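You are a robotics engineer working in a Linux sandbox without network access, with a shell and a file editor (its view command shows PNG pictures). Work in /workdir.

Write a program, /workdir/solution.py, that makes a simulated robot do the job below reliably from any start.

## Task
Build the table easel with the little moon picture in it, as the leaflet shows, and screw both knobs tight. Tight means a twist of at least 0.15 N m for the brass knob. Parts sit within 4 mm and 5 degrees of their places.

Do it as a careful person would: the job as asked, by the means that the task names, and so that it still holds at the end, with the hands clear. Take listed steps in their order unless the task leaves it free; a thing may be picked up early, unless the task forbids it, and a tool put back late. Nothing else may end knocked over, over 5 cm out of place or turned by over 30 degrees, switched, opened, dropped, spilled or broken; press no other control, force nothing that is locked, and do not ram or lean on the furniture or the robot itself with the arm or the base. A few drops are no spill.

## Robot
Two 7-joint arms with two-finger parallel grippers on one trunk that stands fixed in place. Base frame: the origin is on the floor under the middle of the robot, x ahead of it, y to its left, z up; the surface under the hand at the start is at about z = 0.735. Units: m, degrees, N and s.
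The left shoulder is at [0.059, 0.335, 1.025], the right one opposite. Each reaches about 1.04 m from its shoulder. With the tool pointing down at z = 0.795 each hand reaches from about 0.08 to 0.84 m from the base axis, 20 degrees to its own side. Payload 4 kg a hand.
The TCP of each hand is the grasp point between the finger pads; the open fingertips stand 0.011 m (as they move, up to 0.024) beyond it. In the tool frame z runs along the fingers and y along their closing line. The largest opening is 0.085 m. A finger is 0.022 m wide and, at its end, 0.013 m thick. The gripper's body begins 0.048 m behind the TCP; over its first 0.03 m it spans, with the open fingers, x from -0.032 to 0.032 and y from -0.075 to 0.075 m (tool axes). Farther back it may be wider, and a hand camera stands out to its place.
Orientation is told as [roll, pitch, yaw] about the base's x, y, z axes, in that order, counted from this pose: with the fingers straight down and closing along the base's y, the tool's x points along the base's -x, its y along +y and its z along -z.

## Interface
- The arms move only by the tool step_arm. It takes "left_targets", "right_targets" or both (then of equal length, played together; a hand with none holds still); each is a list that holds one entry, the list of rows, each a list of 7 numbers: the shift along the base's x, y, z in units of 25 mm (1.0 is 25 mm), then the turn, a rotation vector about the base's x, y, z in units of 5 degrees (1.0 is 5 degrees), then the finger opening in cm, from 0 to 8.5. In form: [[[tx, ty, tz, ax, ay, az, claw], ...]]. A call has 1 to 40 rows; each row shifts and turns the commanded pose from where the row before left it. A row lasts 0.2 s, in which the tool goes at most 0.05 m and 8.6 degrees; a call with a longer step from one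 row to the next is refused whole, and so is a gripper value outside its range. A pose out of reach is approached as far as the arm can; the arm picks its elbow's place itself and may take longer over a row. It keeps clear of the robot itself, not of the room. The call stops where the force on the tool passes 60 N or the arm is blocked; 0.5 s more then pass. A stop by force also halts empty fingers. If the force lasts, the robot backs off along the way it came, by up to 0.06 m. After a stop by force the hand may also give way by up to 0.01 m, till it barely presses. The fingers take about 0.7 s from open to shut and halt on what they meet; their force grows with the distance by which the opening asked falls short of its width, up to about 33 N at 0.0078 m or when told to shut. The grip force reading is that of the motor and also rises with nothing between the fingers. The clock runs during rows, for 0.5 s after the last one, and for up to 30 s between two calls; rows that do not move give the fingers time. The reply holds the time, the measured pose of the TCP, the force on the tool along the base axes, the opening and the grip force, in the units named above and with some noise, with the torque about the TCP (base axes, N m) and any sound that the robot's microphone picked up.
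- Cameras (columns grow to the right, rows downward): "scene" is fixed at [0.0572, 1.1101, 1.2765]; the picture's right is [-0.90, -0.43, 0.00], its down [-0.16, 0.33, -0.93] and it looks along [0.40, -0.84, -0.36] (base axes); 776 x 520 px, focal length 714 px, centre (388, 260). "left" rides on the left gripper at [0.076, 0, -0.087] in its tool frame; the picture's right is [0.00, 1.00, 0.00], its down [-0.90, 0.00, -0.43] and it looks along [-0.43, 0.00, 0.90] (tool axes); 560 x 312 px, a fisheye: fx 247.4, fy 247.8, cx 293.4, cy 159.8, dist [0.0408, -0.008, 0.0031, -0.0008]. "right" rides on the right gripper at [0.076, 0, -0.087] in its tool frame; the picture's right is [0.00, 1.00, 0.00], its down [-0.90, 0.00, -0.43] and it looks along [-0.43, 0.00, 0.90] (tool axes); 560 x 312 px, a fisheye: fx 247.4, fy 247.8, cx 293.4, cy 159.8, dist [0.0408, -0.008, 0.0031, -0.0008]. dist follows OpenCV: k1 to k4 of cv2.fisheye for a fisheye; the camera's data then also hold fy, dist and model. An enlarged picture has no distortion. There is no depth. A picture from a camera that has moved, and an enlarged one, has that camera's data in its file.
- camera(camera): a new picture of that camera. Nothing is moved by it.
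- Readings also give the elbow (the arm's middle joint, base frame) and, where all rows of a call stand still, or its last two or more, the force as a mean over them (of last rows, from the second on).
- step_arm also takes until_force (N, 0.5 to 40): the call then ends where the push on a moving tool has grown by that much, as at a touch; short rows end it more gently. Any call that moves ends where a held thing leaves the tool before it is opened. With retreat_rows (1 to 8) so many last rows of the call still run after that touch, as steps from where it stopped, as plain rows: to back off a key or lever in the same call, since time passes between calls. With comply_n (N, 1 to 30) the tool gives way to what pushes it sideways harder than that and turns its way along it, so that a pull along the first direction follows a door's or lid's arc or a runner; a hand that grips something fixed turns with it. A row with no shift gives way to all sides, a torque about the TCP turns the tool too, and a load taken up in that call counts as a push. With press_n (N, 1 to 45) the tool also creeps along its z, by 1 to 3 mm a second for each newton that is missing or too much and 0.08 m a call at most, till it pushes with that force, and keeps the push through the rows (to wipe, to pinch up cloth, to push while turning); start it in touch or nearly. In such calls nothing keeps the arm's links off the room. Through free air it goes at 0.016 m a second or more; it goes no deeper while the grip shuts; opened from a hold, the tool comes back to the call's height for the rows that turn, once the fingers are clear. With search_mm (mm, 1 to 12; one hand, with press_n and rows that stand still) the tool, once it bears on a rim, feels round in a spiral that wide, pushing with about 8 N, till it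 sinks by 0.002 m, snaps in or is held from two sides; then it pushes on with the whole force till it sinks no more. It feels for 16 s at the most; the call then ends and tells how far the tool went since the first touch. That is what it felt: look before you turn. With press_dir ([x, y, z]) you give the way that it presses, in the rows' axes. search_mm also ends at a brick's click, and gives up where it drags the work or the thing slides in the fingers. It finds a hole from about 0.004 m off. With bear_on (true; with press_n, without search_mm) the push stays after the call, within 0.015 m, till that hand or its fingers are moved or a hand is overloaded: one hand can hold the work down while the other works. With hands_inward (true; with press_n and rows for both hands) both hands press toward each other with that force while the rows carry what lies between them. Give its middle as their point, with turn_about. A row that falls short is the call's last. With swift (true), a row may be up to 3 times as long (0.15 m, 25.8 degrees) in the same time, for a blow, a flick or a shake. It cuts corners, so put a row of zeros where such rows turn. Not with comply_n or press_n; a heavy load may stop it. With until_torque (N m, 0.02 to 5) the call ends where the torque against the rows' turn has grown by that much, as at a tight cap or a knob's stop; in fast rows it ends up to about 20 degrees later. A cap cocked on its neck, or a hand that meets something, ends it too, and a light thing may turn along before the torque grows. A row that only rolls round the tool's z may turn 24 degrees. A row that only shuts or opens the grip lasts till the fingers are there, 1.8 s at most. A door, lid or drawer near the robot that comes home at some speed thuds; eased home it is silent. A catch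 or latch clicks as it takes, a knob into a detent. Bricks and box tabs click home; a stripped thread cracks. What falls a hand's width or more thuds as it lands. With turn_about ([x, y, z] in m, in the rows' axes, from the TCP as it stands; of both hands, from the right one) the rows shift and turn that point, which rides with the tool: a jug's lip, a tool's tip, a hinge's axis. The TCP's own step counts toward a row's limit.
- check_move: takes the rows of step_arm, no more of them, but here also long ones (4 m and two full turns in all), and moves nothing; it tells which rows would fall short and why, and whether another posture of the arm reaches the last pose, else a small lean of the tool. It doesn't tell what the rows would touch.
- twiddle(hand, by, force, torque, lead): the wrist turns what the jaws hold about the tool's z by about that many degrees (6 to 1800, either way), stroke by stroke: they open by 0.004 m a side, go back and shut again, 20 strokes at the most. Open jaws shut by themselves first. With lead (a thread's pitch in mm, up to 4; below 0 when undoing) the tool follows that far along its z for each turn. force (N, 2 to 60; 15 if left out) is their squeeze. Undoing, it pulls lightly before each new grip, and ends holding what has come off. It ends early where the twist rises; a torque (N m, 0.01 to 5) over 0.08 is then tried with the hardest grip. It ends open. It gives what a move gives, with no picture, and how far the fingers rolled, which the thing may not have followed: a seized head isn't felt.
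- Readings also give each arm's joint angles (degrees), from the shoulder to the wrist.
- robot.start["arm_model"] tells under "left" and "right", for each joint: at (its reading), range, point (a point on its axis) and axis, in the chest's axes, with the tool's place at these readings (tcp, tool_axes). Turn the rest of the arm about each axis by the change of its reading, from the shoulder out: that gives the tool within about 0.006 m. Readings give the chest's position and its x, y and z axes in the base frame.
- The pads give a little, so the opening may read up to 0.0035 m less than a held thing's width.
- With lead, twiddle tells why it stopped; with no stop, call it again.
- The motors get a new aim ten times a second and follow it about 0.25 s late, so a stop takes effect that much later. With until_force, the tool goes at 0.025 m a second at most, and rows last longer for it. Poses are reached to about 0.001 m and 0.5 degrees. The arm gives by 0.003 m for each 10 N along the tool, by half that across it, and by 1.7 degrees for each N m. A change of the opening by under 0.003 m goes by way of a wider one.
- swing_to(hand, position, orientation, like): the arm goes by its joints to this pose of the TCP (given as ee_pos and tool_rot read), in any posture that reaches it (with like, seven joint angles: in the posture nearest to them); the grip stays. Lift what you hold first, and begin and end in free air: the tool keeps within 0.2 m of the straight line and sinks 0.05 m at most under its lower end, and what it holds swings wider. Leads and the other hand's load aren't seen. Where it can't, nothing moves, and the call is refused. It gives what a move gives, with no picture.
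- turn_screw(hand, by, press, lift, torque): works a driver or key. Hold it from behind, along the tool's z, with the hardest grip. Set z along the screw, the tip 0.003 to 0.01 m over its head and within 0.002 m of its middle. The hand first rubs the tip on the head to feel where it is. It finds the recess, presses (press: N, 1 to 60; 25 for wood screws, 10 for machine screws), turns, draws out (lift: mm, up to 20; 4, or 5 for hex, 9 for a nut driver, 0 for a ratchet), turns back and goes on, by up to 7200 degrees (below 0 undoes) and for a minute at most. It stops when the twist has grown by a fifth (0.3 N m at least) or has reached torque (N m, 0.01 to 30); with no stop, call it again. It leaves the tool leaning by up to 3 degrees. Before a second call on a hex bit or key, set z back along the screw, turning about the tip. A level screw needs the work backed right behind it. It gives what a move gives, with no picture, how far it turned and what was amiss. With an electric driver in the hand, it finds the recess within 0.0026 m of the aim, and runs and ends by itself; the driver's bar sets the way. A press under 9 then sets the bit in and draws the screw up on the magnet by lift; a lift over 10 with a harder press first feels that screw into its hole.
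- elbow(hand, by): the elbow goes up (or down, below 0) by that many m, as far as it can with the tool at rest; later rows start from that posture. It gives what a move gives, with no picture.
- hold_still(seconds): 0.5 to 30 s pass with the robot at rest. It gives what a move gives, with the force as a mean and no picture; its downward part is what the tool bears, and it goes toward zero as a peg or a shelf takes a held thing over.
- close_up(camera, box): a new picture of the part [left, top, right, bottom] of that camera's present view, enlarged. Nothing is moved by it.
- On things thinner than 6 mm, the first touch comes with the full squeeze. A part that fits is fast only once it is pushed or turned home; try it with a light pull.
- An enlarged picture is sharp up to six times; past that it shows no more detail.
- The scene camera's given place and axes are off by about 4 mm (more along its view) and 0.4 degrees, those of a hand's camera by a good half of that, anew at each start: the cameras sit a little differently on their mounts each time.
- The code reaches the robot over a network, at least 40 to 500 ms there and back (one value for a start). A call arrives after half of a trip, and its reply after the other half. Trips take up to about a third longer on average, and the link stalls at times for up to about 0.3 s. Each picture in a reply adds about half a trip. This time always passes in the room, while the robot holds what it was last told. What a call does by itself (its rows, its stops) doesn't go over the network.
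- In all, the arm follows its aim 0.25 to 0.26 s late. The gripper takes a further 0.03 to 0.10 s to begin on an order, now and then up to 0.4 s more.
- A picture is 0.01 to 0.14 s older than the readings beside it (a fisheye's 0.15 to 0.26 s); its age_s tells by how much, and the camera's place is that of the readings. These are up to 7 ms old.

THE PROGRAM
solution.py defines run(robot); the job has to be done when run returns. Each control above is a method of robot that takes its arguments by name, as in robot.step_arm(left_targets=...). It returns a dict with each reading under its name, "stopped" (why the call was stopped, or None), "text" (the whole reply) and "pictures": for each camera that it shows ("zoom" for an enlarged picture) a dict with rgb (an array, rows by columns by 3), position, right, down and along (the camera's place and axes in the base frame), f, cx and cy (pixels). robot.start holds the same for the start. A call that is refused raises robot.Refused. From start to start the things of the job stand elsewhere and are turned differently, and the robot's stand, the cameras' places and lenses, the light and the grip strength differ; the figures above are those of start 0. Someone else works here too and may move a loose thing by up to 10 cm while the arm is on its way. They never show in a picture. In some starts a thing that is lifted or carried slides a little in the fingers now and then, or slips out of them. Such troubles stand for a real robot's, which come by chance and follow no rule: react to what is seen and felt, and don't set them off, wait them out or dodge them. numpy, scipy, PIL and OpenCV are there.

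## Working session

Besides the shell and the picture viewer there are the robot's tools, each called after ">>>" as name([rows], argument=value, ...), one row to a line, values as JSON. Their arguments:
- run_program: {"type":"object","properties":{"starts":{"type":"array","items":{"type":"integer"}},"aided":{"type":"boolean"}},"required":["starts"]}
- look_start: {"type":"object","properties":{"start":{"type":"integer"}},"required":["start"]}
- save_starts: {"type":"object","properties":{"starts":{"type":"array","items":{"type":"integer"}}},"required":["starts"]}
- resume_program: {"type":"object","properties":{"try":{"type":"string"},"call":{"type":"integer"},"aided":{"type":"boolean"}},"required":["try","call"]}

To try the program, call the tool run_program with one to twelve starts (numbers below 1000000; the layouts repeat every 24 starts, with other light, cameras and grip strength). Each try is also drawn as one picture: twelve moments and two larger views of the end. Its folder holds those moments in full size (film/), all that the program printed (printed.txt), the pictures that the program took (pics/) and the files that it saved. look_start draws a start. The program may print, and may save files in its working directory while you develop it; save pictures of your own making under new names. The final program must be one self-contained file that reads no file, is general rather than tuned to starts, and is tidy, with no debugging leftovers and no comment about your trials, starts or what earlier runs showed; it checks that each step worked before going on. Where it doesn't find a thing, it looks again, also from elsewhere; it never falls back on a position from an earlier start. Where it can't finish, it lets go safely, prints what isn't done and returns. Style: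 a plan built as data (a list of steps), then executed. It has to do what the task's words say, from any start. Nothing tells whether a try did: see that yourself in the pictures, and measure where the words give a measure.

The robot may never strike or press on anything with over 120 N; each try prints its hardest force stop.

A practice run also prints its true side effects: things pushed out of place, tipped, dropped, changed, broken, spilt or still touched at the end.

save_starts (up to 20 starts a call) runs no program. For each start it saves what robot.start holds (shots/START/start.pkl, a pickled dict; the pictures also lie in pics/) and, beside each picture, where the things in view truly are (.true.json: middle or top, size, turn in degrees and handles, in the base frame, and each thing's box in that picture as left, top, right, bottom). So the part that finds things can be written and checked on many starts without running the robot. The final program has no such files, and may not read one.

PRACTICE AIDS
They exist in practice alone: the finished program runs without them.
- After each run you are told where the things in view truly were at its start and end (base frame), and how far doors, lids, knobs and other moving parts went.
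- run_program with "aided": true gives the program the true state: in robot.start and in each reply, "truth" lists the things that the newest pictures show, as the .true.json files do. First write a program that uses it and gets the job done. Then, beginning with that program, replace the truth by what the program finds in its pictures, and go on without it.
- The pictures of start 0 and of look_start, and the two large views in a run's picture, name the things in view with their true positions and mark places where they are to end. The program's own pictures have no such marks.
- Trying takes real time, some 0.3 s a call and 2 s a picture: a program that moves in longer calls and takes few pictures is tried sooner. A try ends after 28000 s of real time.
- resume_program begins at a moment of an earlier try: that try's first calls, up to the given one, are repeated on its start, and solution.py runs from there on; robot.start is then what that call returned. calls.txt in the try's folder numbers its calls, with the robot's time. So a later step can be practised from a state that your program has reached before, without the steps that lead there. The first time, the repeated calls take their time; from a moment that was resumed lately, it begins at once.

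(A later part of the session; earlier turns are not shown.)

```bash
cd /workdir; for r in runs/034_start*; do echo $r $(grep -c TROUBLE $r/trace.txt) $(grep "^== 11" $r/trace.txt | tail -1 | sed 's/.*call//') $(tail -1 $r/trace.txt); done; grep TROUBLE runs/034_start85/trace.txt
./build.sh dev "MOST_TRIES=1" "_RESUME=('/workdir/runs/034_start85',466)" "$(cat dev/exp_c.txt)"
```

```text
runs/034_start73 1 514 cpu56 END t 1117.0 calls 617 cpu 58.200325739
runs/034_start74 3 567 cpu99 END t 1305.2 calls 668 cpu 101.625281559
runs/034_start76 1 441 cpu39 END t 1037.0 calls 541 cpu 41.148262236
runs/034_start77 1 461 cpu40 END t 1023.2 calls 555 cpu 42.07596699
runs/034_start78 0 469 cpu38 END t 1002.8 calls 571 cpu 40.315037784
runs/034_start80 1 447 cpu40 END t 935.5 calls 526 cpu 42.331089226
runs/034_start84 1 538 cpu41 END t 1031.2 calls 626 cpu 43.246379648
runs/034_start85 0 466 cpu57 END t 1195.1 calls 579 cpu 61.253791828
runs/034_start87 4 544 cpu57 END t 1081.3 calls 627 cpu 59.359904003
runs/034_start89 1 495 cpu43 END t 1079.6 calls 597 cpu 46.031113658
runs/034_start91 4 526 cpu64 END t 1097.6 calls 607 cpu 65.847206105
runs/034_start96 2 450 cpu43 END t 1056.7 calls 553 cpu 45.907171969
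```

>>> resume_program(try="034_start85", call=555, aided=true)

```text
start 85: the program ran to its end; ended at 1170 s after 18 calls; force stops 0; side effects: none; picture: runs/036_start85/film.png
truly, at the start (base frame, m): easel base middle [0.565, -0.099, 0.761], turned -93.0 degrees; easel mast middle [0.58, 0.056, 0.742], turned -91.0 degrees; easel mast middle [0.59, 0.095, 0.742], turned -90.0 degrees; easel ledge middle [0.508, -0.295, 0.744], turned -98.0 degrees; easel top bar middle [0.609, -0.374, 0.744], turned -79.0 degrees; little moon picture middle [0.758, 0.172, 0.798], turned -101.0 degrees; brass knob middle [0.611, 0.134, 0.744], turned -8.0 degrees; brass knob middle [0.642, 0.188, 0.744], turned 150.0 degrees; sealed gold glitter bottle middle [0.53, 0.36, 0.793], turned -90.0 degrees; sealed silver metallic bottle middle [0.62, 0.37, 0.786], turned -90.0 degrees; caddy handle middle [0.62, 0.44, 0.791], turned 90.0 degrees; sealed base coat jar middle [0.54, 0.44, 0.772], turned -90.0 degrees; picture holder middle [0.758, 0.172, 0.75], turned -101.0 degrees; wide chip brush middle [0.697, 0.401, 0.751], turned 0.0 degrees; narrow chip brush middle [0.765, 0.401, 0.751], turned 0.0 degrees; brush rest middle [0.745, 0.412, 0.743], turned -90.0 degrees
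truly, at the end (base frame, m): easel base middle [0.549, -0.056, 0.761], turned 64.0 degrees; easel mast middle [0.532, -0.103, 0.839], turned -116.0 degrees; easel mast middle [0.576, -0.013, 0.839], turned -116.0 degrees; easel ledge middle [0.568, -0.065, 0.794], turned 64.0 degrees; easel top bar middle [0.548, -0.056, 0.909], turned 64.0 degrees; little moon picture middle [0.565, -0.064, 0.853], turned 64.0 degrees; brass knob middle [0.518, -0.096, 0.926], turned 42.0 degrees; brass knob middle [0.574, -0.043, 0.931], turned 58.0 degrees; sealed gold glitter bottle middle [0.53, 0.36, 0.793], turned -90.0 degrees; caddy handle middle [0.62, 0.44, 0.791], turned 90.0 degrees; sealed silver metallic bottle middle [0.62, 0.37, 0.786], turned -90.0 degrees; sealed base coat jar middle [0.54, 0.44, 0.772], turned -90.0 degrees; wide chip brush middle [0.697, 0.401, 0.751], turned 0.0 degrees; leaflet middle [0.769, -0.193, 0.868], turned -90.0 degrees; picture holder middle [0.723, 0.2, 0.75], turned -101.0 degrees; brush rest middle [0.745, 0.412, 0.743], turned -90.0 degrees
experiment
offset -0.30103600957184784 True
```

```bash
cd /workdir; cat > dev/exp_d.txt <<'E'
def _disturb(work):
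    review(work)
    picture = work.one(PICTURE)
    o = picture_offset(work, work.arm_at(picture.middle[1])); print('offset before', round(o * 1e3, 1), work.robot.n)
    _state['dist'] = True
    nudge_picture(work, (0.005 if work.robot.n % 2 else -0.005) - o)
_po = picture_offset
def picture_offset(work, arm):
    o = _po(work, arm); print('  offset', round(o * 1e3, 1), 'call', work.robot.n); return o
PLAN.insert(len(PLAN) - 2, Step('disturb', _disturb, (), lambda w: 'dist' in _state))
E
./build.sh dev "MOST_TRIES=6" "$(cat dev/exp_d.txt)"
```

```text
(no output)
```

>>> run_program(starts=[76,78,89,73], aided=true)

```text
start 76: the program ran to its end; ended at 1186 s after 594 calls; force stops 0; side effects: none; picture: runs/037_start76/film.png
truly, at the start (base frame, m): easel base middle [0.582, -0.068, 0.761], turned -1.0 degrees; easel mast middle [0.591, 0.037, 0.742], turned -82.0 degrees; easel mast middle [0.58, 0.089, 0.742], turned -93.0 degrees; easel ledge middle [0.559, -0.188, 0.744], turned -6.0 degrees; easel top bar middle [0.573, -0.422, 0.744], turned 37.0 degrees; little moon picture middle [0.758, 0.088, 0.798], turned -102.0 degrees; brass knob middle [0.643, 0.191, 0.744], turned -143.0 degrees; brass knob middle [0.744, 0.228, 0.744], turned -174.0 degrees; leaflet middle [0.777, -0.25, 0.868], turned -90.0 degrees; sealed gold glitter bottle middle [0.53, 0.36, 0.793], turned -90.0 degrees; sealed silver metallic bottle middle [0.62, 0.37, 0.786], turned -90.0 degrees
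truly, at the end (base frame, m): easel base middle [0.578, -0.066, 0.761], turned -3.0 degrees; easel mast middle [0.528, -0.07, 0.839], turned -95.0 degrees; easel mast middle [0.627, -0.074, 0.839], turned 177.0 degrees; easel ledge middle [0.577, -0.088, 0.795], turned -3.0 degrees; easel top bar middle [0.577, -0.066, 0.909], turned -2.0 degrees; little moon picture middle [0.582, -0.085, 0.853], turned -3.0 degrees; brass knob middle [0.628, -0.059, 0.926], turned -50.0 degrees; brass knob middle [0.528, -0.054, 0.926], turned -25.0 degrees; sealed gold glitter bottle middle [0.53, 0.36, 0.793], turned -90.0 degrees; caddy handle middle [0.62, 0.44, 0.791], turned 90.0 degrees; sealed silver metallic bottle middle [0.62, 0.37, 0.786], turned -90.0 degrees; sealed base coat jar middle [0.54, 0.44, 0.772], turned -90.0 degrees; leaflet middle [0.777, -0.25, 0.868], turned -90.0 degrees; wide chip brush middle [0.697, 0.401, 0.751], turned 0.0 degrees; brush rest middle [0.745, 0.412, 0.743], turned -90.0 degrees; narrow chip brush middle [0.765, 0.401, 0.751], turned 0.0 degrees
find the table
find the parts
put in the first mast
put in the second mast
  the fingers did not close on the mast as they should
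put in the second mast
slide the ledge down the masts
stand the picture on the ledge
stand the picture on the ledge
put the top bar on the studs
  the top bar slipped out of the fingers
put the top bar on the studs
put the first knob on its stud
screw the first knob tight
put the second knob on its stud
screw the second knob tight
disturb
  offset 0.3 call 543
offset before 0.3 543
see that the picture stands in the middle
  offset 5.6 call 558
  there is no way to nudge the picture
see that the picture stands in the middle
  offset 5.5 call 565
  there is no way to nudge the picture
see that the picture stands in the middle
  offset 5.8 call 572
  there is no way to nudge the picture
see that the picture stands in the middle
  offset 5.5 call 579
  there is no way to nudge the picture
see that the picture stands in the middle
  offset 5.6 call 586
  there is no way to nudge the picture
see that the picture stands in the middle
  offset 5.7 call 593
  there is no way to nudge the picture
not done: see that the picture stands in the middle; put the picture holder back

start 78: the program ran to its end; ended at 1154 s after 620 calls; force stops 0; side effects: none; picture: runs/037_start78/film.png
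truly, at the start (base frame, m): easel base middle [0.667, 0.03, 0.761], turned -91.0 degrees; easel mast middle [0.666, 0.168, 0.742], turned -78.0 degrees; easel mast middle [0.694, 0.252, 0.742], turned -72.0 degrees; easel ledge middle [0.668, -0.107, 0.744], turned -179.0 degrees; easel top bar middle [0.648, -0.216, 0.744], turned 131.0 degrees; little moon picture middle [0.869, 0.268, 0.798], turned -64.0 degrees; brass knob middle [0.727, 0.384, 0.744], turned -94.0 degrees; brass knob middle [0.815, 0.156, 0.744], turned 129.0 degrees; sealed gold glitter bottle middle [0.63, 0.51, 0.793], turned -90.0 degrees; leaflet middle [0.877, -0.1, 0.868], turned -90.0 degrees; sealed silver metallic bottle middle [0.72, 0.52, 0.786], turned -90.0 degrees; sealed base coat jar middle [0.64, 0.59, 0.772], turned -90.0 degrees
truly, at the end (base frame, m): easel base middle [0.654, 0.041, 0.761], turned 83.0 degrees; easel mast middle [0.654, -0.009, 0.839], turned 171.0 degrees; easel mast middle [0.665, 0.089, 0.839], turned -98.0 degrees; easel ledge middle [0.675, 0.038, 0.795], turned 83.0 degrees; easel top bar middle [0.654, 0.041, 0.909], turned 83.0 degrees; little moon picture middle [0.672, 0.041, 0.853], turned 83.0 degrees; brass knob middle [0.638, -0.007, 0.926], turned -9.0 degrees; brass knob middle [0.65, 0.091, 0.926], turned 150.0 degrees; sealed gold glitter bottle middle [0.63, 0.51, 0.793], turned -90.0 degrees; sealed silver metallic bottle middle [0.72, 0.52, 0.786], turned -90.0 degrees; caddy handle middle [0.72, 0.59, 0.791], turned 90.0 degrees; sealed base coat jar middle [0.64, 0.59, 0.772], turned -90.0 degrees; round mirror bezel middle [0.47, -0.535, 0.742], turned 90.0 degrees; wide chip brush middle [0.797, 0.551, 0.751], turned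 0.0 degrees; picture holder middle [0.867, 0.267, 0.75], turned -64.0 degrees; leaflet middle [0.877, -0.1, 0.868], turned -90.0 degrees
find the table
find the parts
set the base within reach
put in the first mast
put in the second mast
slide the ledge down the masts
slide the ledge down the masts
stand the picture on the ledge
stand the picture on the ledge
put the top bar on the studs
put the first knob on its stud
screw the first knob tight
put the second knob on its stud
put the second knob on its stud
screw the second knob tight
disturb
  offset -0.6 call 569
offset before -0.6 569
see that the picture stands in the middle
  offset 5.2 call 584
see that the picture stands in the middle
  offset 1.8 call 599
put the picture holder back

start 89: the program ran to its end; ended at 1090 s after 322 calls; force stops 0; side effects: none; picture: runs/037_start89/film.png
truly, at the start (base frame, m): easel base middle [0.458, -0.047, 0.761], turned -166.0 degrees; easel mast middle [0.489, 0.071, 0.742], turned -86.0 degrees; easel mast middle [0.538, 0.143, 0.742], turned -92.0 degrees; easel ledge middle [0.465, -0.188, 0.744], turned -3.0 degrees; easel top bar middle [0.457, -0.348, 0.744], turned 0.0 degrees; little moon picture middle [0.705, 0.119, 0.798], turned -100.0 degrees; brass knob middle [0.457, 0.217, 0.744], turned 110.0 degrees; brass knob middle [0.52, 0.241, 0.744], turned 132.0 degrees; leaflet middle [0.677, -0.2, 0.868], turned -90.0 degrees; sealed gold glitter bottle middle [0.43, 0.41, 0.793], turned -90.0 degrees; sealed silver metallic bottle middle [0.52, 0.42, 0.786], turned -90.0 degrees; picture holder middle [0.705, 0.119, 0.75], turned -100.0 degrees; caddy handle middle [0.52, 0.49, 0.791], turned 90.0 degrees
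truly, at the end (base frame, m): easel base middle [0.459, -0.047, 0.761], turned -165.0 degrees; easel mast middle [0.506, -0.029, 0.839], turned -75.0 degrees; easel mast middle [0.409, -0.055, 0.839], turned -75.0 degrees; easel ledge middle [0.471, -0.018, 0.795], turned -72.0 degrees; easel top bar middle [0.457, -0.348, 0.744], turned 0.0 degrees; little moon picture middle [0.705, 0.119, 0.798], turned -100.0 degrees; brass knob middle [0.457, 0.217, 0.744], turned 110.0 degrees; brass knob middle [0.52, 0.241, 0.744], turned 132.0 degrees; sealed gold glitter bottle middle [0.43, 0.41, 0.793], turned -90.0 degrees; sealed silver metallic bottle middle [0.52, 0.42, 0.786], turned -90.0 degrees; caddy handle middle [0.52, 0.49, 0.791], turned 90.0 degrees; sealed base coat jar middle [0.44, 0.49, 0.772], turned -90.0 degrees; wide chip brush middle [0.597, 0.451, 0.751], turned 0.0 degrees; leaflet middle [0.677, -0.2, 0.868], turned -90.0 degrees; narrow chip brush middle [0.665, 0.451, 0.751], turned 0.0 degrees; brush rest middle [0.645, 0.462, 0.743], turned -90.0 degrees
find the table
find the parts
put in the first mast
put in the second mast
slide the ledge down the masts
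  the ledge slipped out of the fingers
slide the ledge down the masts
  the ledge is not in sight
slide the ledge down the masts
  the ledge is not in sight
slide the ledge down the masts
  the ledge is not in sight
slide the ledge down the masts
  the ledge is not in sight
slide the ledge down the masts
  the ledge is not in sight
not done: slide the ledge down the masts; stand the picture on the ledge; put the top bar on the studs; put the first knob on its stud; screw the first knob tight; put the second knob on its stud; screw the second knob tight; disturb; see that the picture stands in the middle

start 73: the program ran to its end; ended at 415 s after 202 calls; force stops 0; side effects: none; picture: runs/037_start73/film.png
truly, at the start (base frame, m): easel base middle [0.403, -0.025, 0.761], turned 71.0 degrees; easel mast middle [0.443, 0.101, 0.742], turned -92.0 degrees; easel mast middle [0.471, 0.151, 0.742], turned -92.0 degrees; easel ledge middle [0.424, -0.192, 0.744], turned -19.0 degrees; easel top bar middle [0.409, -0.34, 0.744], turned -32.0 degrees; little moon picture middle [0.657, 0.184, 0.798], turned -102.0 degrees; brass knob middle [0.511, 0.314, 0.744], turned 115.0 degrees; brass knob middle [0.37, 0.206, 0.744], turned 175.0 degrees; leaflet middle [0.627, -0.2, 0.868], turned -90.0 degrees; sealed gold glitter bottle middle [0.38, 0.41, 0.793], turned -90.0 degrees; sealed silver metallic bottle middle [0.47, 0.42, 0.786], turned -90.0 degrees; picture holder middle [0.657, 0.184, 0.75], turned -102.0 degrees; caddy handle middle [0.47, 0.49, 0.791], turned 90.0 degrees; wide chip brush middle [0.547, 0.451, 0.751], turned 0.0 degrees; sealed base coat jar middle [0.39, 0.49, 0.772], turned -90.0 degrees
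truly, at the end (base frame, m): easel base middle [0.401, -0.024, 0.761], turned 70.0 degrees; easel mast middle [0.389, -0.073, 0.839], turned 160.0 degrees; easel mast middle [0.423, 0.021, 0.839], turned 160.0 degrees; easel ledge middle [0.348, -0.006, 0.755], turned 78.0 degrees; easel top bar middle [0.409, -0.34, 0.744], turned -32.0 degrees; little moon picture middle [0.657, 0.184, 0.798], turned -102.0 degrees; brass knob middle [0.511, 0.314, 0.744], turned 115.0 degrees; brass knob middle [0.37, 0.206, 0.744], turned 175.0 degrees; sealed gold glitter bottle middle [0.38, 0.41, 0.793], turned -90.0 degrees; sealed silver metallic bottle middle [0.47, 0.42, 0.786], turned -90.0 degrees; caddy handle middle [0.47, 0.49, 0.791], turned 90.0 degrees; sealed base coat jar middle [0.39, 0.49, 0.772], turned -90.0 degrees; wide chip brush middle [0.547, 0.451, 0.751], turned 0.0 degrees; leaflet middle [0.627, -0.2, 0.868], turned -90.0 degrees; narrow chip brush middle [0.615, 0.451, 0.751], turned 0.0 degrees; brush rest middle [0.595, 0.461, 0.743], turned -90.0 degrees
find the table
find the parts
put in the first mast
  the mast slipped out of the fingers
put in the first mast
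put in the second mast
slide the ledge down the masts
  the ledge slipped out of the fingers
slide the ledge down the masts
  the right arm did not get through
slide the ledge down the masts
  the right arm did not get through
slide the ledge down the masts
  the right arm did not get through
slide the ledge down the masts
  the right arm did not get through
slide the ledge down the masts
  the right arm did not get through
not done: slide the ledge down the masts; stand the picture on the ledge; put the top bar on the studs; put the first knob on its stud; screw the first knob tight; put the second knob on its stud; screw the second knob tight; disturb; see that the picture stands in the middle
```

```bash
cd /workdir; for r in 037_start89 037_start73; do echo $r; awk '/== 5 /{f=1} f' runs/$r/trace.txt | grep -v "^      " | cut -c1-260 | head -52; done
```

```text
037_start89
== 5 slide the ledge down the masts call 124 cpu24
125 t223.2 step_arm   L n30 p[388.8, 282.4, 1066.0] r[-4.9, 27.3, 159.0] F[0.7, -1.4, 0.0] T[-0.01, -0.03, 0.0] w32.1   <mount/review/park/travel/drive>
126 t225.0 elbow {'hand': 'left', 'by': 0.4}  L n0 p[389.0, 282.3, 1066.5] r[-5.2, 27.1, 158.8] F[0.1, 0.0, -0.1] T[0.0, 0.01, 0.0] w32.1   <action/mount/review/park/travel>
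127 t226.9 step_arm   L n6 p[398.4, 331.5, 1068.8] r[9.0, 20.3, -177.9] F[0.6, 0.3, -0.3] T[0.05, 0.01, -0.02] w32.1   <mount/review/park/travel/drive>
128 t228.1 step_arm   L n1 p[398.4, 331.5, 1068.8] r[9.0, 20.3, -177.9] F[-0.1, -0.3, -0.2] T[0.0, -0.01, -0.01] w85.6   <mount/review/park/set_claw/drive>
129 t231.0 swing_to {'hand': 'left', 'position': [0.398, 0.331, 1.069], 'orientation': [8.991, 19.821, -177.562], 'like': [0.0, 5.0, 5.0, 100.0, -10.0, 55.0, 10.0]}  L n0 p[397.6, 331.0, 1068.5] r[9.0, 19.6, -177.4] F[0.7, 0.6, 0.4] T[-0.01, 0.02, -0.01] w85.6
130 t233.1 step_arm   R n7 p[398.4, -330.5, 1069.5] r[-8.8, 19.6, 177.7] F[0.1, 0.3, -0.5] T[-0.01, -0.03, -0.02] w85.2   <mount/review/park/travel/drive>
131 t233.1 close_up {'camera': 'left', 'box': [143, 0, 443, 200]}    <attempt/action/mount/review/_pic/picture>
132 t233.1 close_up {'camera': 'right', 'box': [143, 0, 443, 200]}    <attempt/action/mount/review/_pic/picture>
   MOVE ledge right grip (0.0 -7.5 22.7 | 180.0 0.0 180.0) from (465.7 -180.7 735.0 | 0.0 -0.0 -2.7) to (457.9 -40.0 828.5 | -10.0 0.0 -165.0) mount
133 t238.7 step_arm   R n21 p[500.3, -192.7, 908.2] r[-4.9, 3.0, -30.8] F[0.5, 0.0, -1.4] T[-0.02, 0.04, -0.02] w85.2   <pick_up/pick_up/aim/travel/drive>
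134 t238.7 close_up {'camera': 'right', 'box': [214, 0, 361, 196]}    <action/mount/pick_up/pick_up/_pic/picture>
   refit ledge 0.97 (465.4 -181.0 735.0 | 0.0 -0.0 -2.8) moved (-0.3 -0.3 -0.0 | 0.0 -0.0 -0.1) [0.94]
135 t240.7 step_arm   R n5 p[465.6, -188.9, 816.6] r[0.1, 0.1, -2.7] F[-0.1, -0.1, -0.6] T[-0.02, 0.01, -0.03] w85.2   <pick_up/pick_up/go/travel/drive>
136 t240.7 close_up {'camera': 'right', 'box': [232, 11, 353, 270]}    <action/mount/pick_up/pick_up/_pic/picture>
   refit ledge 0.95 (465.8 -181.0 735.0 | 0.0 -0.0 -2.7) moved (0.4 -0.0 0.0 | 0.0 -0.0 0.1) [0.93]
137 t242.2 step_arm   R n1 p[465.5, -189.1, 816.6] r[0.1, 0.1, -2.8] F[-0.2, -0.6, 0.3] T[-0.02, -0.01, 0.01] w61.1   <mount/pick_up/pick_up/set_claw/drive>
138 t243.5 step_arm   R n3 p[465.4, -187.8, 792.1] r[0.1, 0.2, -2.7] F[-0.2, -0.9, -1.0] T[0.02, 0.0, 0.0] w61.1   <mount/pick_up/pick_up/settle/drive>
139 t245.6 step_arm {'until_force': 6}  R n7 p[466.0, -189.2, 757.3] r[0.1, 0.2, -2.7] F[0.1, 0.3, -0.1] T[0.02, 0.02, 0.04] w61.1   <mount/pick_up/pick_up/feel/drive>
140 t247.1 step_arm   R n1 p[466.0, -189.1, 757.7] r[0.1, 0.2, -2.8] F[0.3, -0.9, 0.1] T[-0.02, -0.1, -0.07] w43.0   <mount/pick_up/pick_up/set_claw/drive>
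141 t247.1 close_up {'camera': 'right', 'box': [189, 7, 390, 307]}    <action/mount/pick_up/pick_up/_pic/picture>
142 t248.9 step_arm   R n4 p[466.4, -188.5, 797.8] r[0.1, 0.1, -2.7] F[0.2, -0.9, -1.5] T[0.03, 0.0, 0.0] w43.0   <action/mount/pick_up/pick_up/drive>
143 t254.1 step_arm   R n30 p[463.3, -96.8, 980.8] r[-4.7, 5.0, -117.1] F[-1.0, 0.9, 0.9] T[-0.04, -0.02, -0.03] w0.0 STOP[row 23 (right hand): the held thing left the tool] ['heard: thud'] <mount/carry_out/go/travel/drive>
144 t255.6 step_arm   R n1 p[463.5, -97.2, 980.7] r[-4.7, 4.9, -117.1] F[0.1, 0.4, -0.1] T[-0.01, 0.02, 0.01] w51.0   <travel/drive/set_claw/drive>
!! TROUBLE the ledge slipped out of the fingers mount/carry_out/go/travel/drive/order
== 5 slide the ledge down the masts call 144 cpu25
145 t258.2 step_arm   R n10 p[395.7, -331.3, 1069.8] r[-9.1, 20.0, 177.3] F[0.1, -0.3, 0.1] T[-0.05, 0.0, -0.03] w51.0   <mount/review/park/travel/drive>
146 t259.5 step_arm   R n1 p[395.3, -331.6, 1070.1] r[-9.0, 19.9, 177.4] F[-0.6, 0.3, -0.7] T[-0.01, 0.03, 0.02] w85.3   <mount/review/park/set_claw/drive>
147 t259.5 close_up {'camera': 'left', 'box': [143, 0, 443, 200]}    <attempt/action/mount/review/_pic/picture>
148 t259.5 close_up {'camera': 'right', 'box': [143, 0, 443, 200]}    <attempt/action/mount/review/_pic/picture>
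   refit base 0.79 (455.4 -32.0 734.8 | 0.0 0.0 -165.0) moved (0.4 0.1 0.0 | -0.0 -0.0 0.0) [0.75, 0.82]
   anyhow ledge [147, 148] ('(664.5 135.0 770.7 | -89.3 9.8 -94.6)', 2, np.False_, [0.49, 0.0]) cpu5
149 t268.0 step_arm   L n9 p[611.2, 163.3, 944.1] r[9.9, 13.2, -177.8] F[0.5, 0.0, -1.1] T[0.03, 0.01, -0.02] w85.6   <find_fallen/look_around/aim/travel/drive>
150 t268.0 close_up {'camera': 'left', 'box': [201, 53, 386, 143]}    <mount/review/find_fallen/look_around/_pic/picture>
151 t273.1 step_arm   L n17 p[514.8, 121.6, 861.4] r[-47.9, 37.9, 128.4] F[0.0, 0.4, 0.1] T[-0.01, 0.03, -0.03] w85.6   <find_fallen/look_around/aim/travel/drive>
152 t273.1 close_up {'camera': 'left', 'box': [205, 30, 389, 162]}    <mount/review/find_fallen/look_around/_pic/picture>
153 t281.1 step_arm   L n31 p[643.2, 283.5, 871.2] r[51.4, 22.6, 166.0] F[-0.5, -0.2, 0.0] T[-0.03, 0.01, -0.01] w85.6   <find_fallen/look_around/aim/travel/drive>
154 t281.1 close_up {'camera': 'left', 'box': [204, 58, 349, 160]}    <mount/review/find_fallen/look_around/_pic/picture>
   anyhow ledge [150, 152, 154] False cpu4
155 t286.4 step_arm   L n2 p[624.0, 260.4, 892.6] r[44.5, 20.8, 166.6] F[0.5, 0.1, -0.3] T[-0.01, 0.01, -0.05] w85.6   <more_and_more/look_down/go/travel/drive>
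156 t288.1 elbow {'hand': 'left', 'by': 0.4}  L n0 p[623.8, 260.8, 892.5] r[44.5, 20.7, 166.6] F[0.8, 0.1, -0.3] T[0.05, 0.03, 0.0] w85.6   <find_fallen/more_and_more/look_down/go/travel>
157 t290.8 step_arm   L n8 p[492.0, 98.7, 1049.1] r[0.1, 21.4, -179.8] F[0.0, 0.2, -0.4] T[0.03, -0.03, -0.01] w85.6   <more_and_more/look_down/go/travel/drive>
158 t290.8 close_up {'camera': 'left', 'box': [143, 0, 443, 200]}    <review/find_fallen/more_and_more/look_down/_pic/picture>
   anyhow ledge [147, 148, 158] False cpu7
159 t299.9 step_arm   L n8 p[491.1, 349.9, 1050.4] r[0.1, 21.4, -179.9] F[-0.2, -0.3, 0.9] T[0.0, 0.01, 0.02] w85.6   <more_and_more/look_down/go/travel/drive>
160 t299.9 close_up {'camera': 'left', 'box': [143, 0, 443, 200]}    <review/find_fallen/more_and_more/look_down/_pic/picture>
   anyhow ledge [147, 148, 158, 160] False cpu8
161 t310.1 step_arm   L n9 p[291.7, 148.9, 1050.3] r[0.0, 21.4, -179.9] F[-0.2, 0.6, -0.1] T[-0.01, -0.02, -0.02] w85.6   <more_and_more/look_down/go/travel/drive>
162 t310.1 close_up {'camera': 'left', 'box': [143, 0, 443, 200]}    <review/find_fallen/more_and_more/look_down/_pic/picture>
   anyhow ledge [147, 148, 158, 160, 162] False cpu9
163 t321.0 step_arm   R n6 p[343.8, -150.4, 1049.3] r[0.1, 21.6, -179.9] F[0.8, -1.3, 0.1] T[0.04, 0.04, 0.0] w85.3   <more_and_more/look_down/go/travel/drive>
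164 t321.0 close_up {'camera': 'right', 'box': [143, 0, 443, 200]}    <review/find_fallen/more_and_more/look_down/_pic/picture>
037_start73
== 5 slide the ledge down the masts call 153 cpu28
154 t300.6 step_arm   L n15 p[349.1, 332.2, 1065.4] r[9.1, 20.8, -176.7] F[0.3, -0.3, 0.4] T[0.01, 0.0, 0.0] w32.0   <mount/review/park/travel/drive>
155 t302.0 step_arm   L n1 p[349.5, 332.3, 1064.7] r[9.1, 20.8, -176.7] F[-1.1, -0.1, 0.7] T[0.03, 0.03, 0.04] w85.2   <mount/review/park/set_claw/drive>
156 t307.5 step_arm   R n24 p[347.7, -331.4, 1067.7] r[-9.2, 20.0, 177.5] F[0.4, 0.1, 0.1] T[-0.01, 0.01, -0.01] w85.4   <mount/review/park/travel/drive>
157 t307.5 close_up {'camera': 'left', 'box': [143, 0, 443, 200]}    <attempt/action/mount/review/_pic/picture>
158 t307.5 close_up {'camera': 'right', 'box': [143, 0, 443, 200]}    <attempt/action/mount/review/_pic/picture>
   MOVE ledge right grip (0.0 -7.5 22.7 | 180.0 0.0 -0.0) from (426.4 -186.1 735.0 | 0.0 0.0 -19.2) to (407.0 -26.8 828.6 | -10.0 0.0 70.0) mount
159 t310.4 step_arm   R n7 p[402.1, -175.0, 910.6] r[2.0, 1.7, 150.4] F[0.4, 0.6, 0.0] T[-0.03, 0.01, -0.03] w85.4   <pick_up/pick_up/aim/travel/drive>
160 t310.4 close_up {'camera': 'right', 'box': [239, 0, 338, 192]}    <action/mount/pick_up/pick_up/_pic/picture>
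   refit ledge 0.94 (426.7 -186.2 735.0 | 0.0 0.0 -19.2) moved (0.3 -0.0 -0.0 | 0.0 0.0 0.0) [0.93]
161 t312.1 step_arm   R n4 p[424.3, -193.7, 819.4] r[0.0, -0.1, 160.8] F[-0.1, -0.2, 0.6] T[-0.01, 0.02, -0.01] w85.4   <pick_up/pick_up/go/travel/drive>
162 t312.1 close_up {'camera': 'right', 'box': [234, 13, 353, 268]}    <action/mount/pick_up/pick_up/_pic/picture>
   refit ledge 0.94 (426.8 -186.1 735.0 | 0.0 0.0 -19.2) moved (0.1 0.2 -0.0 | -0.0 -0.0 -0.1) [0.91]
163 t313.5 step_arm   R n1 p[424.2, -193.8, 819.2] r[0.0, -0.1, 160.8] F[-0.7, 0.0, 0.4] T[-0.01, -0.03, 0.03] w61.3   <mount/pick_up/pick_up/set_claw/drive>
164 t314.7 step_arm   R n3 p[424.6, -192.5, 793.5] r[0.0, -0.1, 160.8] F[-0.4, 0.1, -0.6] T[0.02, -0.03, 0.0] w61.3   <mount/pick_up/pick_up/settle/drive>
165 t316.9 step_arm {'until_force': 6}  R n8 p[424.0, -192.9, 755.6] r[0.0, -0.2, 160.9] F[-0.8, 0.2, 0.6] T[0.01, -0.03, -0.01] w61.3   <mount/pick_up/pick_up/feel/drive>
166 t319.4 step_arm   R n1 p[424.4, -192.5, 757.0] r[0.0, 0.0, 160.9] F[-1.1, 0.5, 4.6] T[-0.05, -0.15, 0.01] w42.8   <mount/pick_up/pick_up/set_claw/drive>
167 t319.4 close_up {'camera': 'right', 'box': [195, 8, 397, 308]}    <action/mount/pick_up/pick_up/_pic/picture>
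168 t321.1 step_arm   R n4 p[423.1, -193.5, 796.2] r[-0.1, 0.0, 160.9] F[0.5, 1.0, -1.1] T[-0.02, 0.01, -0.01] w42.8   <action/mount/pick_up/pick_up/drive>
169 t325.9 step_arm   R n21 p[389.6, -20.4, 978.4] r[9.9, 0.0, -109.8] F[0.2, 0.6, 0.6] T[-0.03, 0.03, 0.0] w0.0 STOP[row 21 (right hand): the held thing left the tool] ['heard: thud'] <mount/carry_out/go/travel/drive>
170 t328.3 step_arm   R n1 p[388.6, -20.0, 979.8] r[9.9, 0.0, -109.8] F[0.2, -0.1, 0.2] T[-0.02, 0.0, 0.03] w50.7   <travel/drive/set_claw/drive>
!! TROUBLE the ledge slipped out of the fingers mount/carry_out/go/travel/drive/order
== 5 slide the ledge down the masts call 170 cpu28
171 t331.1 step_arm   R n11 p[349.1, -331.6, 1069.5] r[-9.0, 20.0, 177.3] F[-0.7, -0.4, 0.2] T[0.02, -0.02, 0.0] w50.7   <mount/review/park/travel/drive>
172 t332.4 step_arm   R n1 p[349.1, -331.5, 1069.5] r[-8.9, 20.0, 177.4] F[-0.4, 1.4, -0.1] T[0.01, 0.01, 0.0] w85.2   <mount/review/park/set_claw/drive>
173 t332.4 close_up {'camera': 'left', 'box': [143, 0, 443, 200]}    <attempt/action/mount/review/_pic/picture>
174 t332.4 close_up {'camera': 'right', 'box': [143, 0, 443, 200]}    <attempt/action/mount/review/_pic/picture>
   refit base 0.76 (415.5 -29.7 734.9 | 0.0 0.0 70.1) moved (0.1 -0.4 0.0 | -0.0 -0.0 0.1) [0.76, 0.77]
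   anyhow ledge [173, 174] ('(339.9 -4.6 747.0 | 1.5 -0.1 78.3)', 0, np.False_, [0.94, 0.84]) cpu6
175 t341.3 step_arm   R n10 p[316.8, -15.2, 931.1] r[-3.4, 2.2, 179.4] F[-0.7, -0.1, -0.1] T[-0.02, 0.0, -0.02] w85.2   <find_fallen/look_around/aim/travel/drive>
176 t341.3 close_up {'camera': 'right', 'box': [201, 53, 393, 149]}    <mount/review/find_fallen/look_around/_pic/picture>
177 t343.6 step_arm   R n10 p[228.2, -0.8, 865.1] r[23.8, 33.7, -149.1] F[-0.9, 0.7, -0.3] T[0.03, -0.02, 0.01] w85.2  ["right hand out of reach, approached as far as the arm can: row 7 (row 7: the arm would meet the robot's body; short by 0.015 m and 6.0 degr
!! TROUBLE the right arm did not get through mount/review/find_fallen/look_around/aim/travel
== 5 slide the ledge down the masts call 177 cpu35
178 t349.4 step_arm   R n16 p[335.8, -294.2, 1068.9] r[-6.3, 21.9, -179.4] F[0.4, 0.7, 0.3] T[-0.02, 0.02, 0.04] w85.2   <mount/review/park/travel/drive>
179 t353.3 elbow {'hand': 'right', 'by': 0.4}  R n0 p[336.2, -293.4, 1068.2] r[-6.4, 22.1, -179.4] F[1.2, -0.8, -0.2] T[0.01, 0.02, 0.02] w85.2   <action/mount/review/park/travel>
180 t354.7 step_arm   R n4 p[350.0, -330.3, 1068.4] r[-8.9, 19.8, 177.5] F[-0.2, -0.2, 0.0] T[0.01, 0.01, 0.01] w85.2   <mount/review/park/travel/drive>
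181 t361.7 swing_to {'hand': 'right', 'position': [0.349, -0.331, 1.069], 'orientation': [-8.991, 19.821, 177.562], 'like': [0.0, 5.0, 5.0, 100.0, -10.0, 55.0, 10.0]}  R n0 p[348.8, -330.9, 1068.8] r[-8.8, 19.8, 177.8] F[-0.1, -0.9, 0.0] T[0.02, 0.0, -0.04] w8
182 t361.7 close_up {'camera': 'left', 'box': [143, 0, 443, 200]}    <attempt/action/mount/review/_pic/picture>
183 t361.7 close_up {'camera': 'right', 'box': [143, 0, 443, 200]}    <attempt/action/mount/review/_pic/picture>
   refit base 0.78 (415.5 -29.6 735.0 | 0.0 0.0 70.1) moved (0.1 -0.0 0.0 | -0.0 -0.0 -0.0) [0.76, 0.79]
   anyhow ledge [182, 183] ('(340.1 -4.5 747.0 | 1.4 -0.1 78.4)', 0, np.False_, [0.96, 0.85]) cpu6
184 t370.9 step_arm   R n10 p[318.9, -15.6, 932.5] r[-3.3, 2.0, 179.2] F[0.5, 0.0, 0.9] T[0.01, 0.02, 0.01] w85.2   <find_fallen/look_around/aim/travel/drive>
185 t370.9 close_up {'camera': 'right', 'box': [201, 55, 392, 150]}    <mount/review/find_fallen/look_around/_pic/picture>
186 t373.3 step_arm   R n10 p[228.4, -1.1, 864.9] r[24.2, 33.9, -149.0] F[-0.4, -0.5, 0.0] T[0.04, -0.03, 0.03] w85.2  ["right hand out of reach, approached as far as the arm can: row 7 (row 7: the arm would meet the robot's body; short by 0.014 m and 6.0 degr
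!! TROUBLE the right arm did not get through mount/review/find_fallen/look_around/aim/travel
== 5 slide the ledge down the masts call 186 cpu41
187 t377.3 step_arm   R n17 p[230.1, -2.3, 1048.7] r[24.0, 33.8, -149.1] F[0.3, -0.2, -0.9] T[-0.02, -0.01, 0.06] w85.2  ["right hand out of reach, approached as far as the arm can: row 6 (row 6: the arm would meet the robot's body; short by 0.02 m and 0.0 deg
!! TROUBLE the right arm did not get through mount/review/park/travel
== 5 slide the ledge down the masts call 187 cpu41
188 t378.3 step_arm   R n2 p[242.4, -38.3, 1051.2] r[19.8, 33.6, -152.9] F[-0.5, 0.3, -0.1] T[0.0, 0.02, -0.03] w85.2   <mount/review/park/travel/drive>
189 t380.3 elbow {'hand': 'right', 'by': 0.4}  R n0 p[242.3, -38.2, 1051.1] r[19.8, 33.6, -152.9] F[0.7, -0.5, -0.4] T[0.01, 0.03, -0.03] w85.2   <action/mount/review/park/travel>
```

View /workdir/runs/037_start89/film.png

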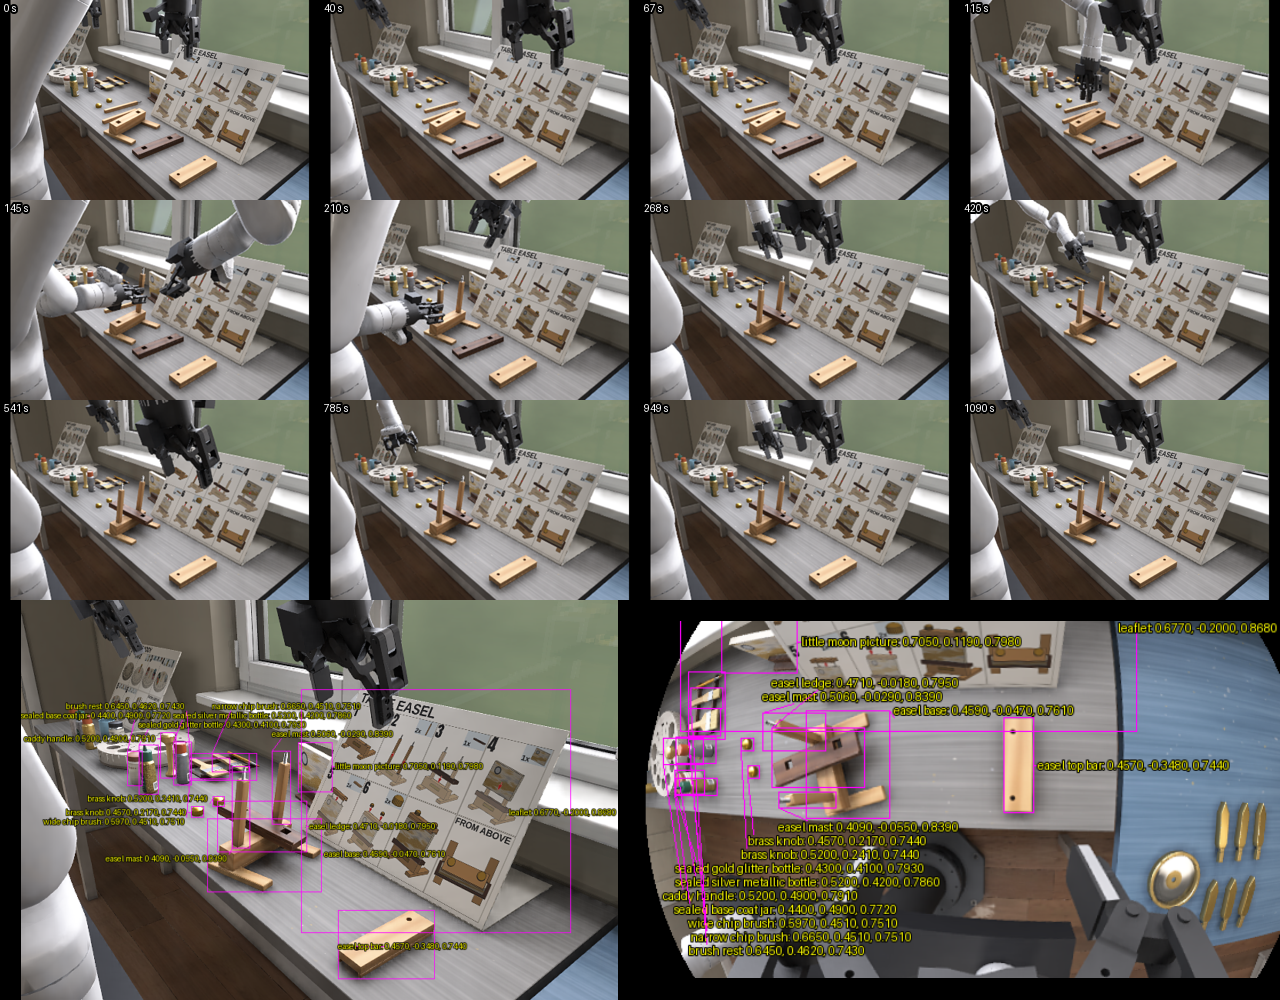

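View /workdir/runs/037_start73/film.png

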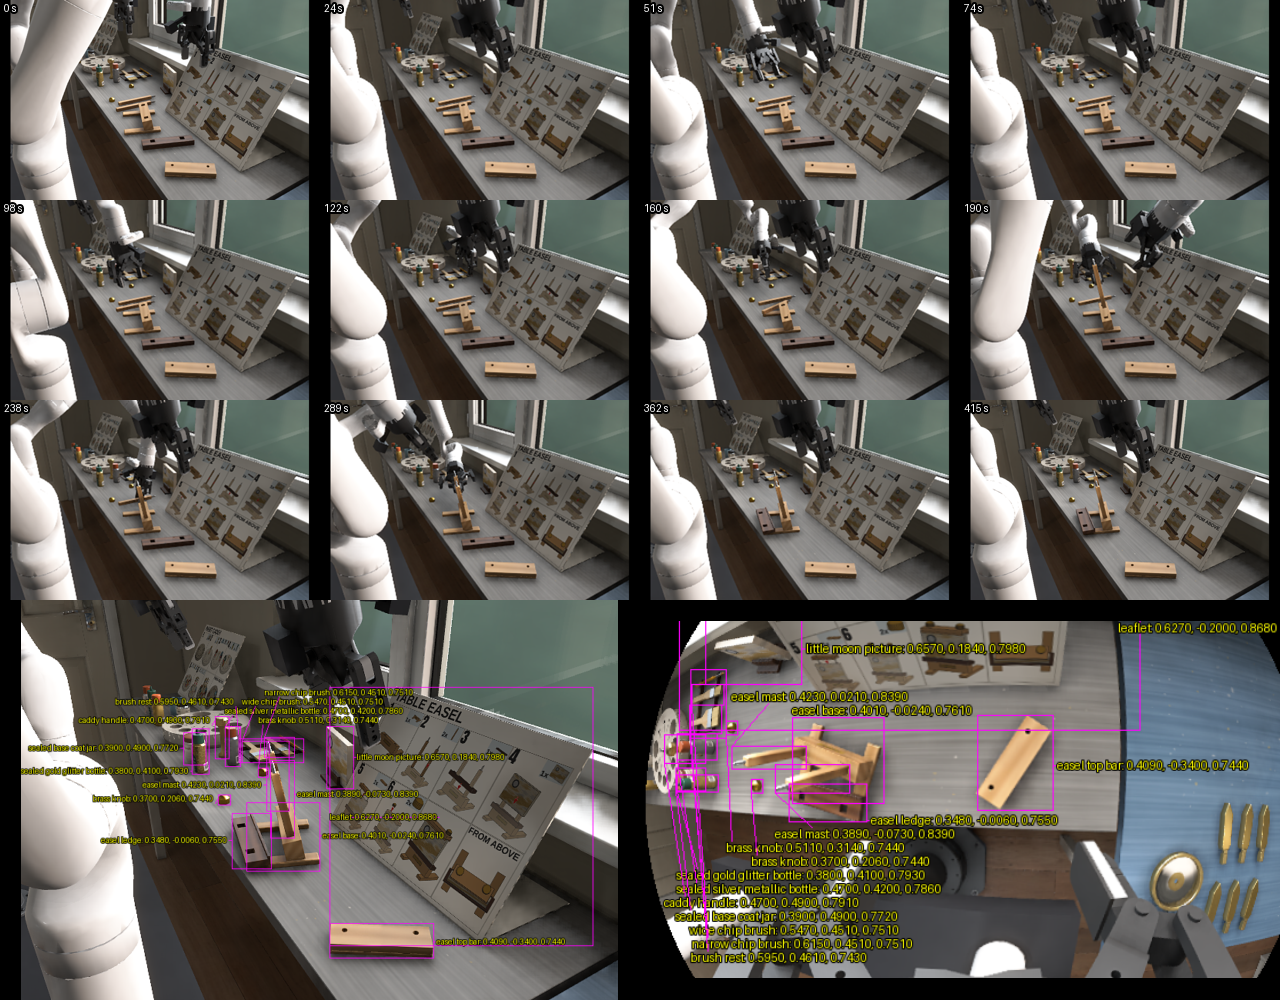

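```bash
cd /workdir; sed -n 70,228p src/30_arms.py; grep -h -o "row [0-9]*: the arm would meet[^;]*;" runs/0[23]*/trace.txt | sed 's/row [0-9]*: //' | sort | uniq -c; grep -l "would meet" runs/0[23]*/trace.txt
```

```text
class Arm:
    """One arm: its readings, and a model that tells how it will follow a path."""

    def __init__(self, name, start):
        self.name = name
        self.side = 1 if name == 'left' else -1
        model = start['arm_model'][name]
        chest = frame(start['chest position'], np.array(start['chest axes']).T)
        self.zero = np.array(model['at'])
        self.limits = np.array(model['range']) + (2, -2)
        self.points = apply(chest, model['point'])
        self.axes = unit(np.array(model['axis']) @ chest[:3, :3].T)
        self.tool = chest @ frame(model['tcp'], Rotation.from_matrix(np.array(model['tool_axes']).T).as_matrix())
        self.screws = np.zeros((7, 4, 4))
        self.screws[:, :3, :3] = cross(np.eye(3), self.axes[:, None])
        self.screws[:, :3, 3] = cross(self.points, self.axes)
        self.shoulder = self.points[1]
        self.claw, self.mount, self.park = OPEN, np.zeros(6), None
        self.posture, self.stance, self.bounds = EASY_POSTURE, 0.0, EASY_JOINTS
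        self.read(start)
        self.aim, self.samples = self.pose, 1

    def read(self, reply):
        axes = Rotation.from_euler('xyz', reply[f'{self.name}_tool_rot'], degrees=True).as_matrix()
        self.pose = frame(reply[f'{self.name}_ee_pos'], axes) @ DOWN
        self.joints = np.array(reply[f'{self.name}_joint angles'], float)
        self.width = reply[f'{self.name}_gripper_width']
        self.force = np.array(reply[f'{self.name}_ft_force'], float)
        self.torque = np.array(reply[f'{self.name}_wrist_torque'], float)

    @property
    def wrist(self):
        """The angle of the last joint, counted about the tool's z."""
        return self.joints[6] * np.sign(self.axes[6] @ self.tool[:3, 2])

    def arrived(self, aim):
        """Keep track of the commanded pose, around which the tool comes to rest a little at random."""
        load = self.force @ self.pose[:3, :3] * (np.linalg.norm(self.force) > 2.5)
        unloaded = self.pose @ shift(*-GIVE * load)
        if aim is None or distance(aim, unloaded) > 3 * MM or angle_between(aim, unloaded) > 1.5:
            self.aim, self.samples = unloaded, 1
        else:
            self.samples = min(self.samples + 1, 4)
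            turn = rotation_vector(unloaded @ inverse(aim)) * (angle_between(aim, self.aim) > 0.01)
            self.aim = frame(aim[:3, 3] + (unloaded - aim)[:3, 3] / self.samples,
                             rodrigues(turn / self.samples) @ aim[:3, :3])

    def forward(self, joints):
        """The tool's pose, and each joint's axis and place."""
        angles = np.radians(joints - self.zero)[:, None, None]
        turns = np.eye(4) + np.sin(angles) * self.screws + (1 - np.cos(angles)) * (self.screws @ self.screws)
        chain = np.array(list(itertools.accumulate(turns, np.matmul)))
        axes, points = ((chain[:, :3, :3] @ part[..., None])[..., 0] for part in (self.axes, self.points))
        return chain[-1] @ self.tool, axes, points + chain[:, :3, 3]

    def step(self, joints, goal, spare=0.0):
        """The least change of the joints that takes the tool to a pose nearby, plus a swing of the elbow."""
        for share in (0.5, 1.0, 1.0):
            pose, axes, points = self.forward(joints)
            error = np.r_[goal[:3, 3] - pose[:3, 3], cv2.Rodrigues(goal[:3, :3] @ pose[:3, :3].T)[0].ravel()]
            jacobian = np.hstack([cross(axes, pose[:3, 3] - points), axes]).T
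            joints = joints + spare + np.degrees(np.linalg.solve(jacobian @ jacobian.T + 1e-4 * np.eye(6),
                                                                 error * share) @ jacobian)
            spare = 0.0
        return joints

    def droop(self, joints):
        """How far the elbow is turned from its highest place about the line from shoulder to wrist."""
        points = self.forward(joints)[2]
        along, elbow = unit(points[5] - self.shoulder), points[3] - self.shoulder
        level = unit(cross(along, Z))
        return heading((elbow @ cross(level, along), elbow @ level))

    def has_sunk(self, joints):
        """Whether the elbow is to be raised; it is not while the arm works in a stance with a low elbow."""
        return not self.stance and abs(self.droop(joints)) > MOST_DROOP

    def lifted(self, joints):
        """The joint angles after the elbow has been raised with the tool at rest."""
        goal = self.forward(joints)[0]
        for _ in range(20):
            _, axes, points = self.forward(joints)
            spare = 8 * np.linalg.svd(np.hstack([cross(axes, goal[:3, 3] - points), axes]).T)[2][-1]
            joints = self.step(joints, goal, min(spare, -spare, key=lambda way: abs(self.droop(joints + way))))
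            if abs(self.droop(joints)) < LEAST_DROOP:
                break
        return joints

    def follow(self, joints, path, limits):
        """The joint angles along a path, or None where the arm would not get through it within the limits."""
        track = []
        for goal in path:
            before, joints = joints, self.step(joints, goal)
            if self.slack(goal) < 0 or np.abs(joints - before).max() > 35:
                return None
            if self.has_sunk(joints):
                joints = self.lifted(joints)
            if ((joints < np.minimum(limits[:, 0], before)) | (joints > np.maximum(limits[:, 1], before))).any():
                return None
            track.append(joints)
        return track

    def bends(self, pose):
        """The sizes of the last four joint angles at a pose within reach, in the arm's present stance."""
        tool = pose[:3, 2]
        reach = pose[:3, 3] - WRIST_BACK * tool - self.shoulder
        length = np.linalg.norm(reach)
        level = rodrigues(np.radians(self.stance) * reach / length) @ unit(cross(Z, reach))
        at_elbow = np.arccos(np.clip((length ** 2 - UPPER_ARM ** 2 - FOREARM ** 2) / (2 * UPPER_ARM * FOREARM), -1, 1))
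        at_wrist = np.arctan2(UPPER_ARM * np.sin(at_elbow), FOREARM + UPPER_ARM * np.cos(at_elbow))
        forearm = rodrigues(level * at_wrist) @ reach / length
        hinge = unit(cross(forearm, tool))
        return np.abs([np.degrees(at_elbow), heading((hinge @ level, -tool @ level)),
                       np.degrees(np.arccos(np.clip(forearm @ tool, -1, 1))),
                       heading((-hinge @ pose[:3, 1], -hinge @ pose[:3, 0]))])

    def strain(self, pose):
        """A cost for poses near the ends of the joints' ranges or of the reach; infinite beyond them."""
        slack = self.slack(pose)
        if slack < 0.004:
            return np.inf
        bends = self.bends(pose)
        spare = np.minimum(bends - self.bounds[3:, 0], self.bounds[3:, 1] - bends)
        if spare.min() < 2:
            return np.inf
        return 0.004 / (slack + 0.01) + (1.5 / (spare[1:] + 3)).sum() + 0.15 * (1 + pose[2, 2])

    def slack(self, pose):
        """How much farther from the shoulder the wrist could go than it is at this pose."""
        return ARM_REACH - np.linalg.norm(pose[:3, 3] - WRIST_BACK * pose[:3, 2] - self.shoulder)

    def within_reach(self, pose):
        """The pose, drawn toward the shoulder if it is out of reach."""
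        inward = unit((self.shoulder - pose[:3, 3] + WRIST_BACK * pose[:3, 2]) * (1, 1, 0))
        return shift(*inward * 1.5 * max(0.0, 0.01 - self.slack(pose))) @ pose

    def link_boxes(self, joints):
        points = self.forward(joints)[2]
        poses, halves = [], []
        for a, b in ((points[1], points[3]), (points[3], points[5])):
            along = unit(b - a)
            across = unit(cross(along, Z + 0.01 * X))
            poses.append(frame((a + b) / 2, np.array([across, cross(along, across), along]).T))
            halves.append((0.046, 0.046, np.linalg.norm(b - a) / 2 + 0.04))
        return Boxes(poses, halves)

    def boxes(self):
        return hand_boxes(self.width).at(self.pose) + self.link_boxes(self.joints)

    def rows(self, path):
        """The rows of step_arm that lead from the commanded pose along a path."""
        rows = []
        for before, after in zip([self.aim, *path], path):
            move = (after[:3, 3] - before[:3, 3]) / 0.025
            turn = np.degrees(rotation_vector(after @ inverse(before))) / 5
            rows.append([float(v) for v in (*move, *turn, self.claw * 100)])
        return rows


      6 the arm would meet the robot's body;
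runs/029_start63/trace.txt
runs/037_start73/trace.txt
```

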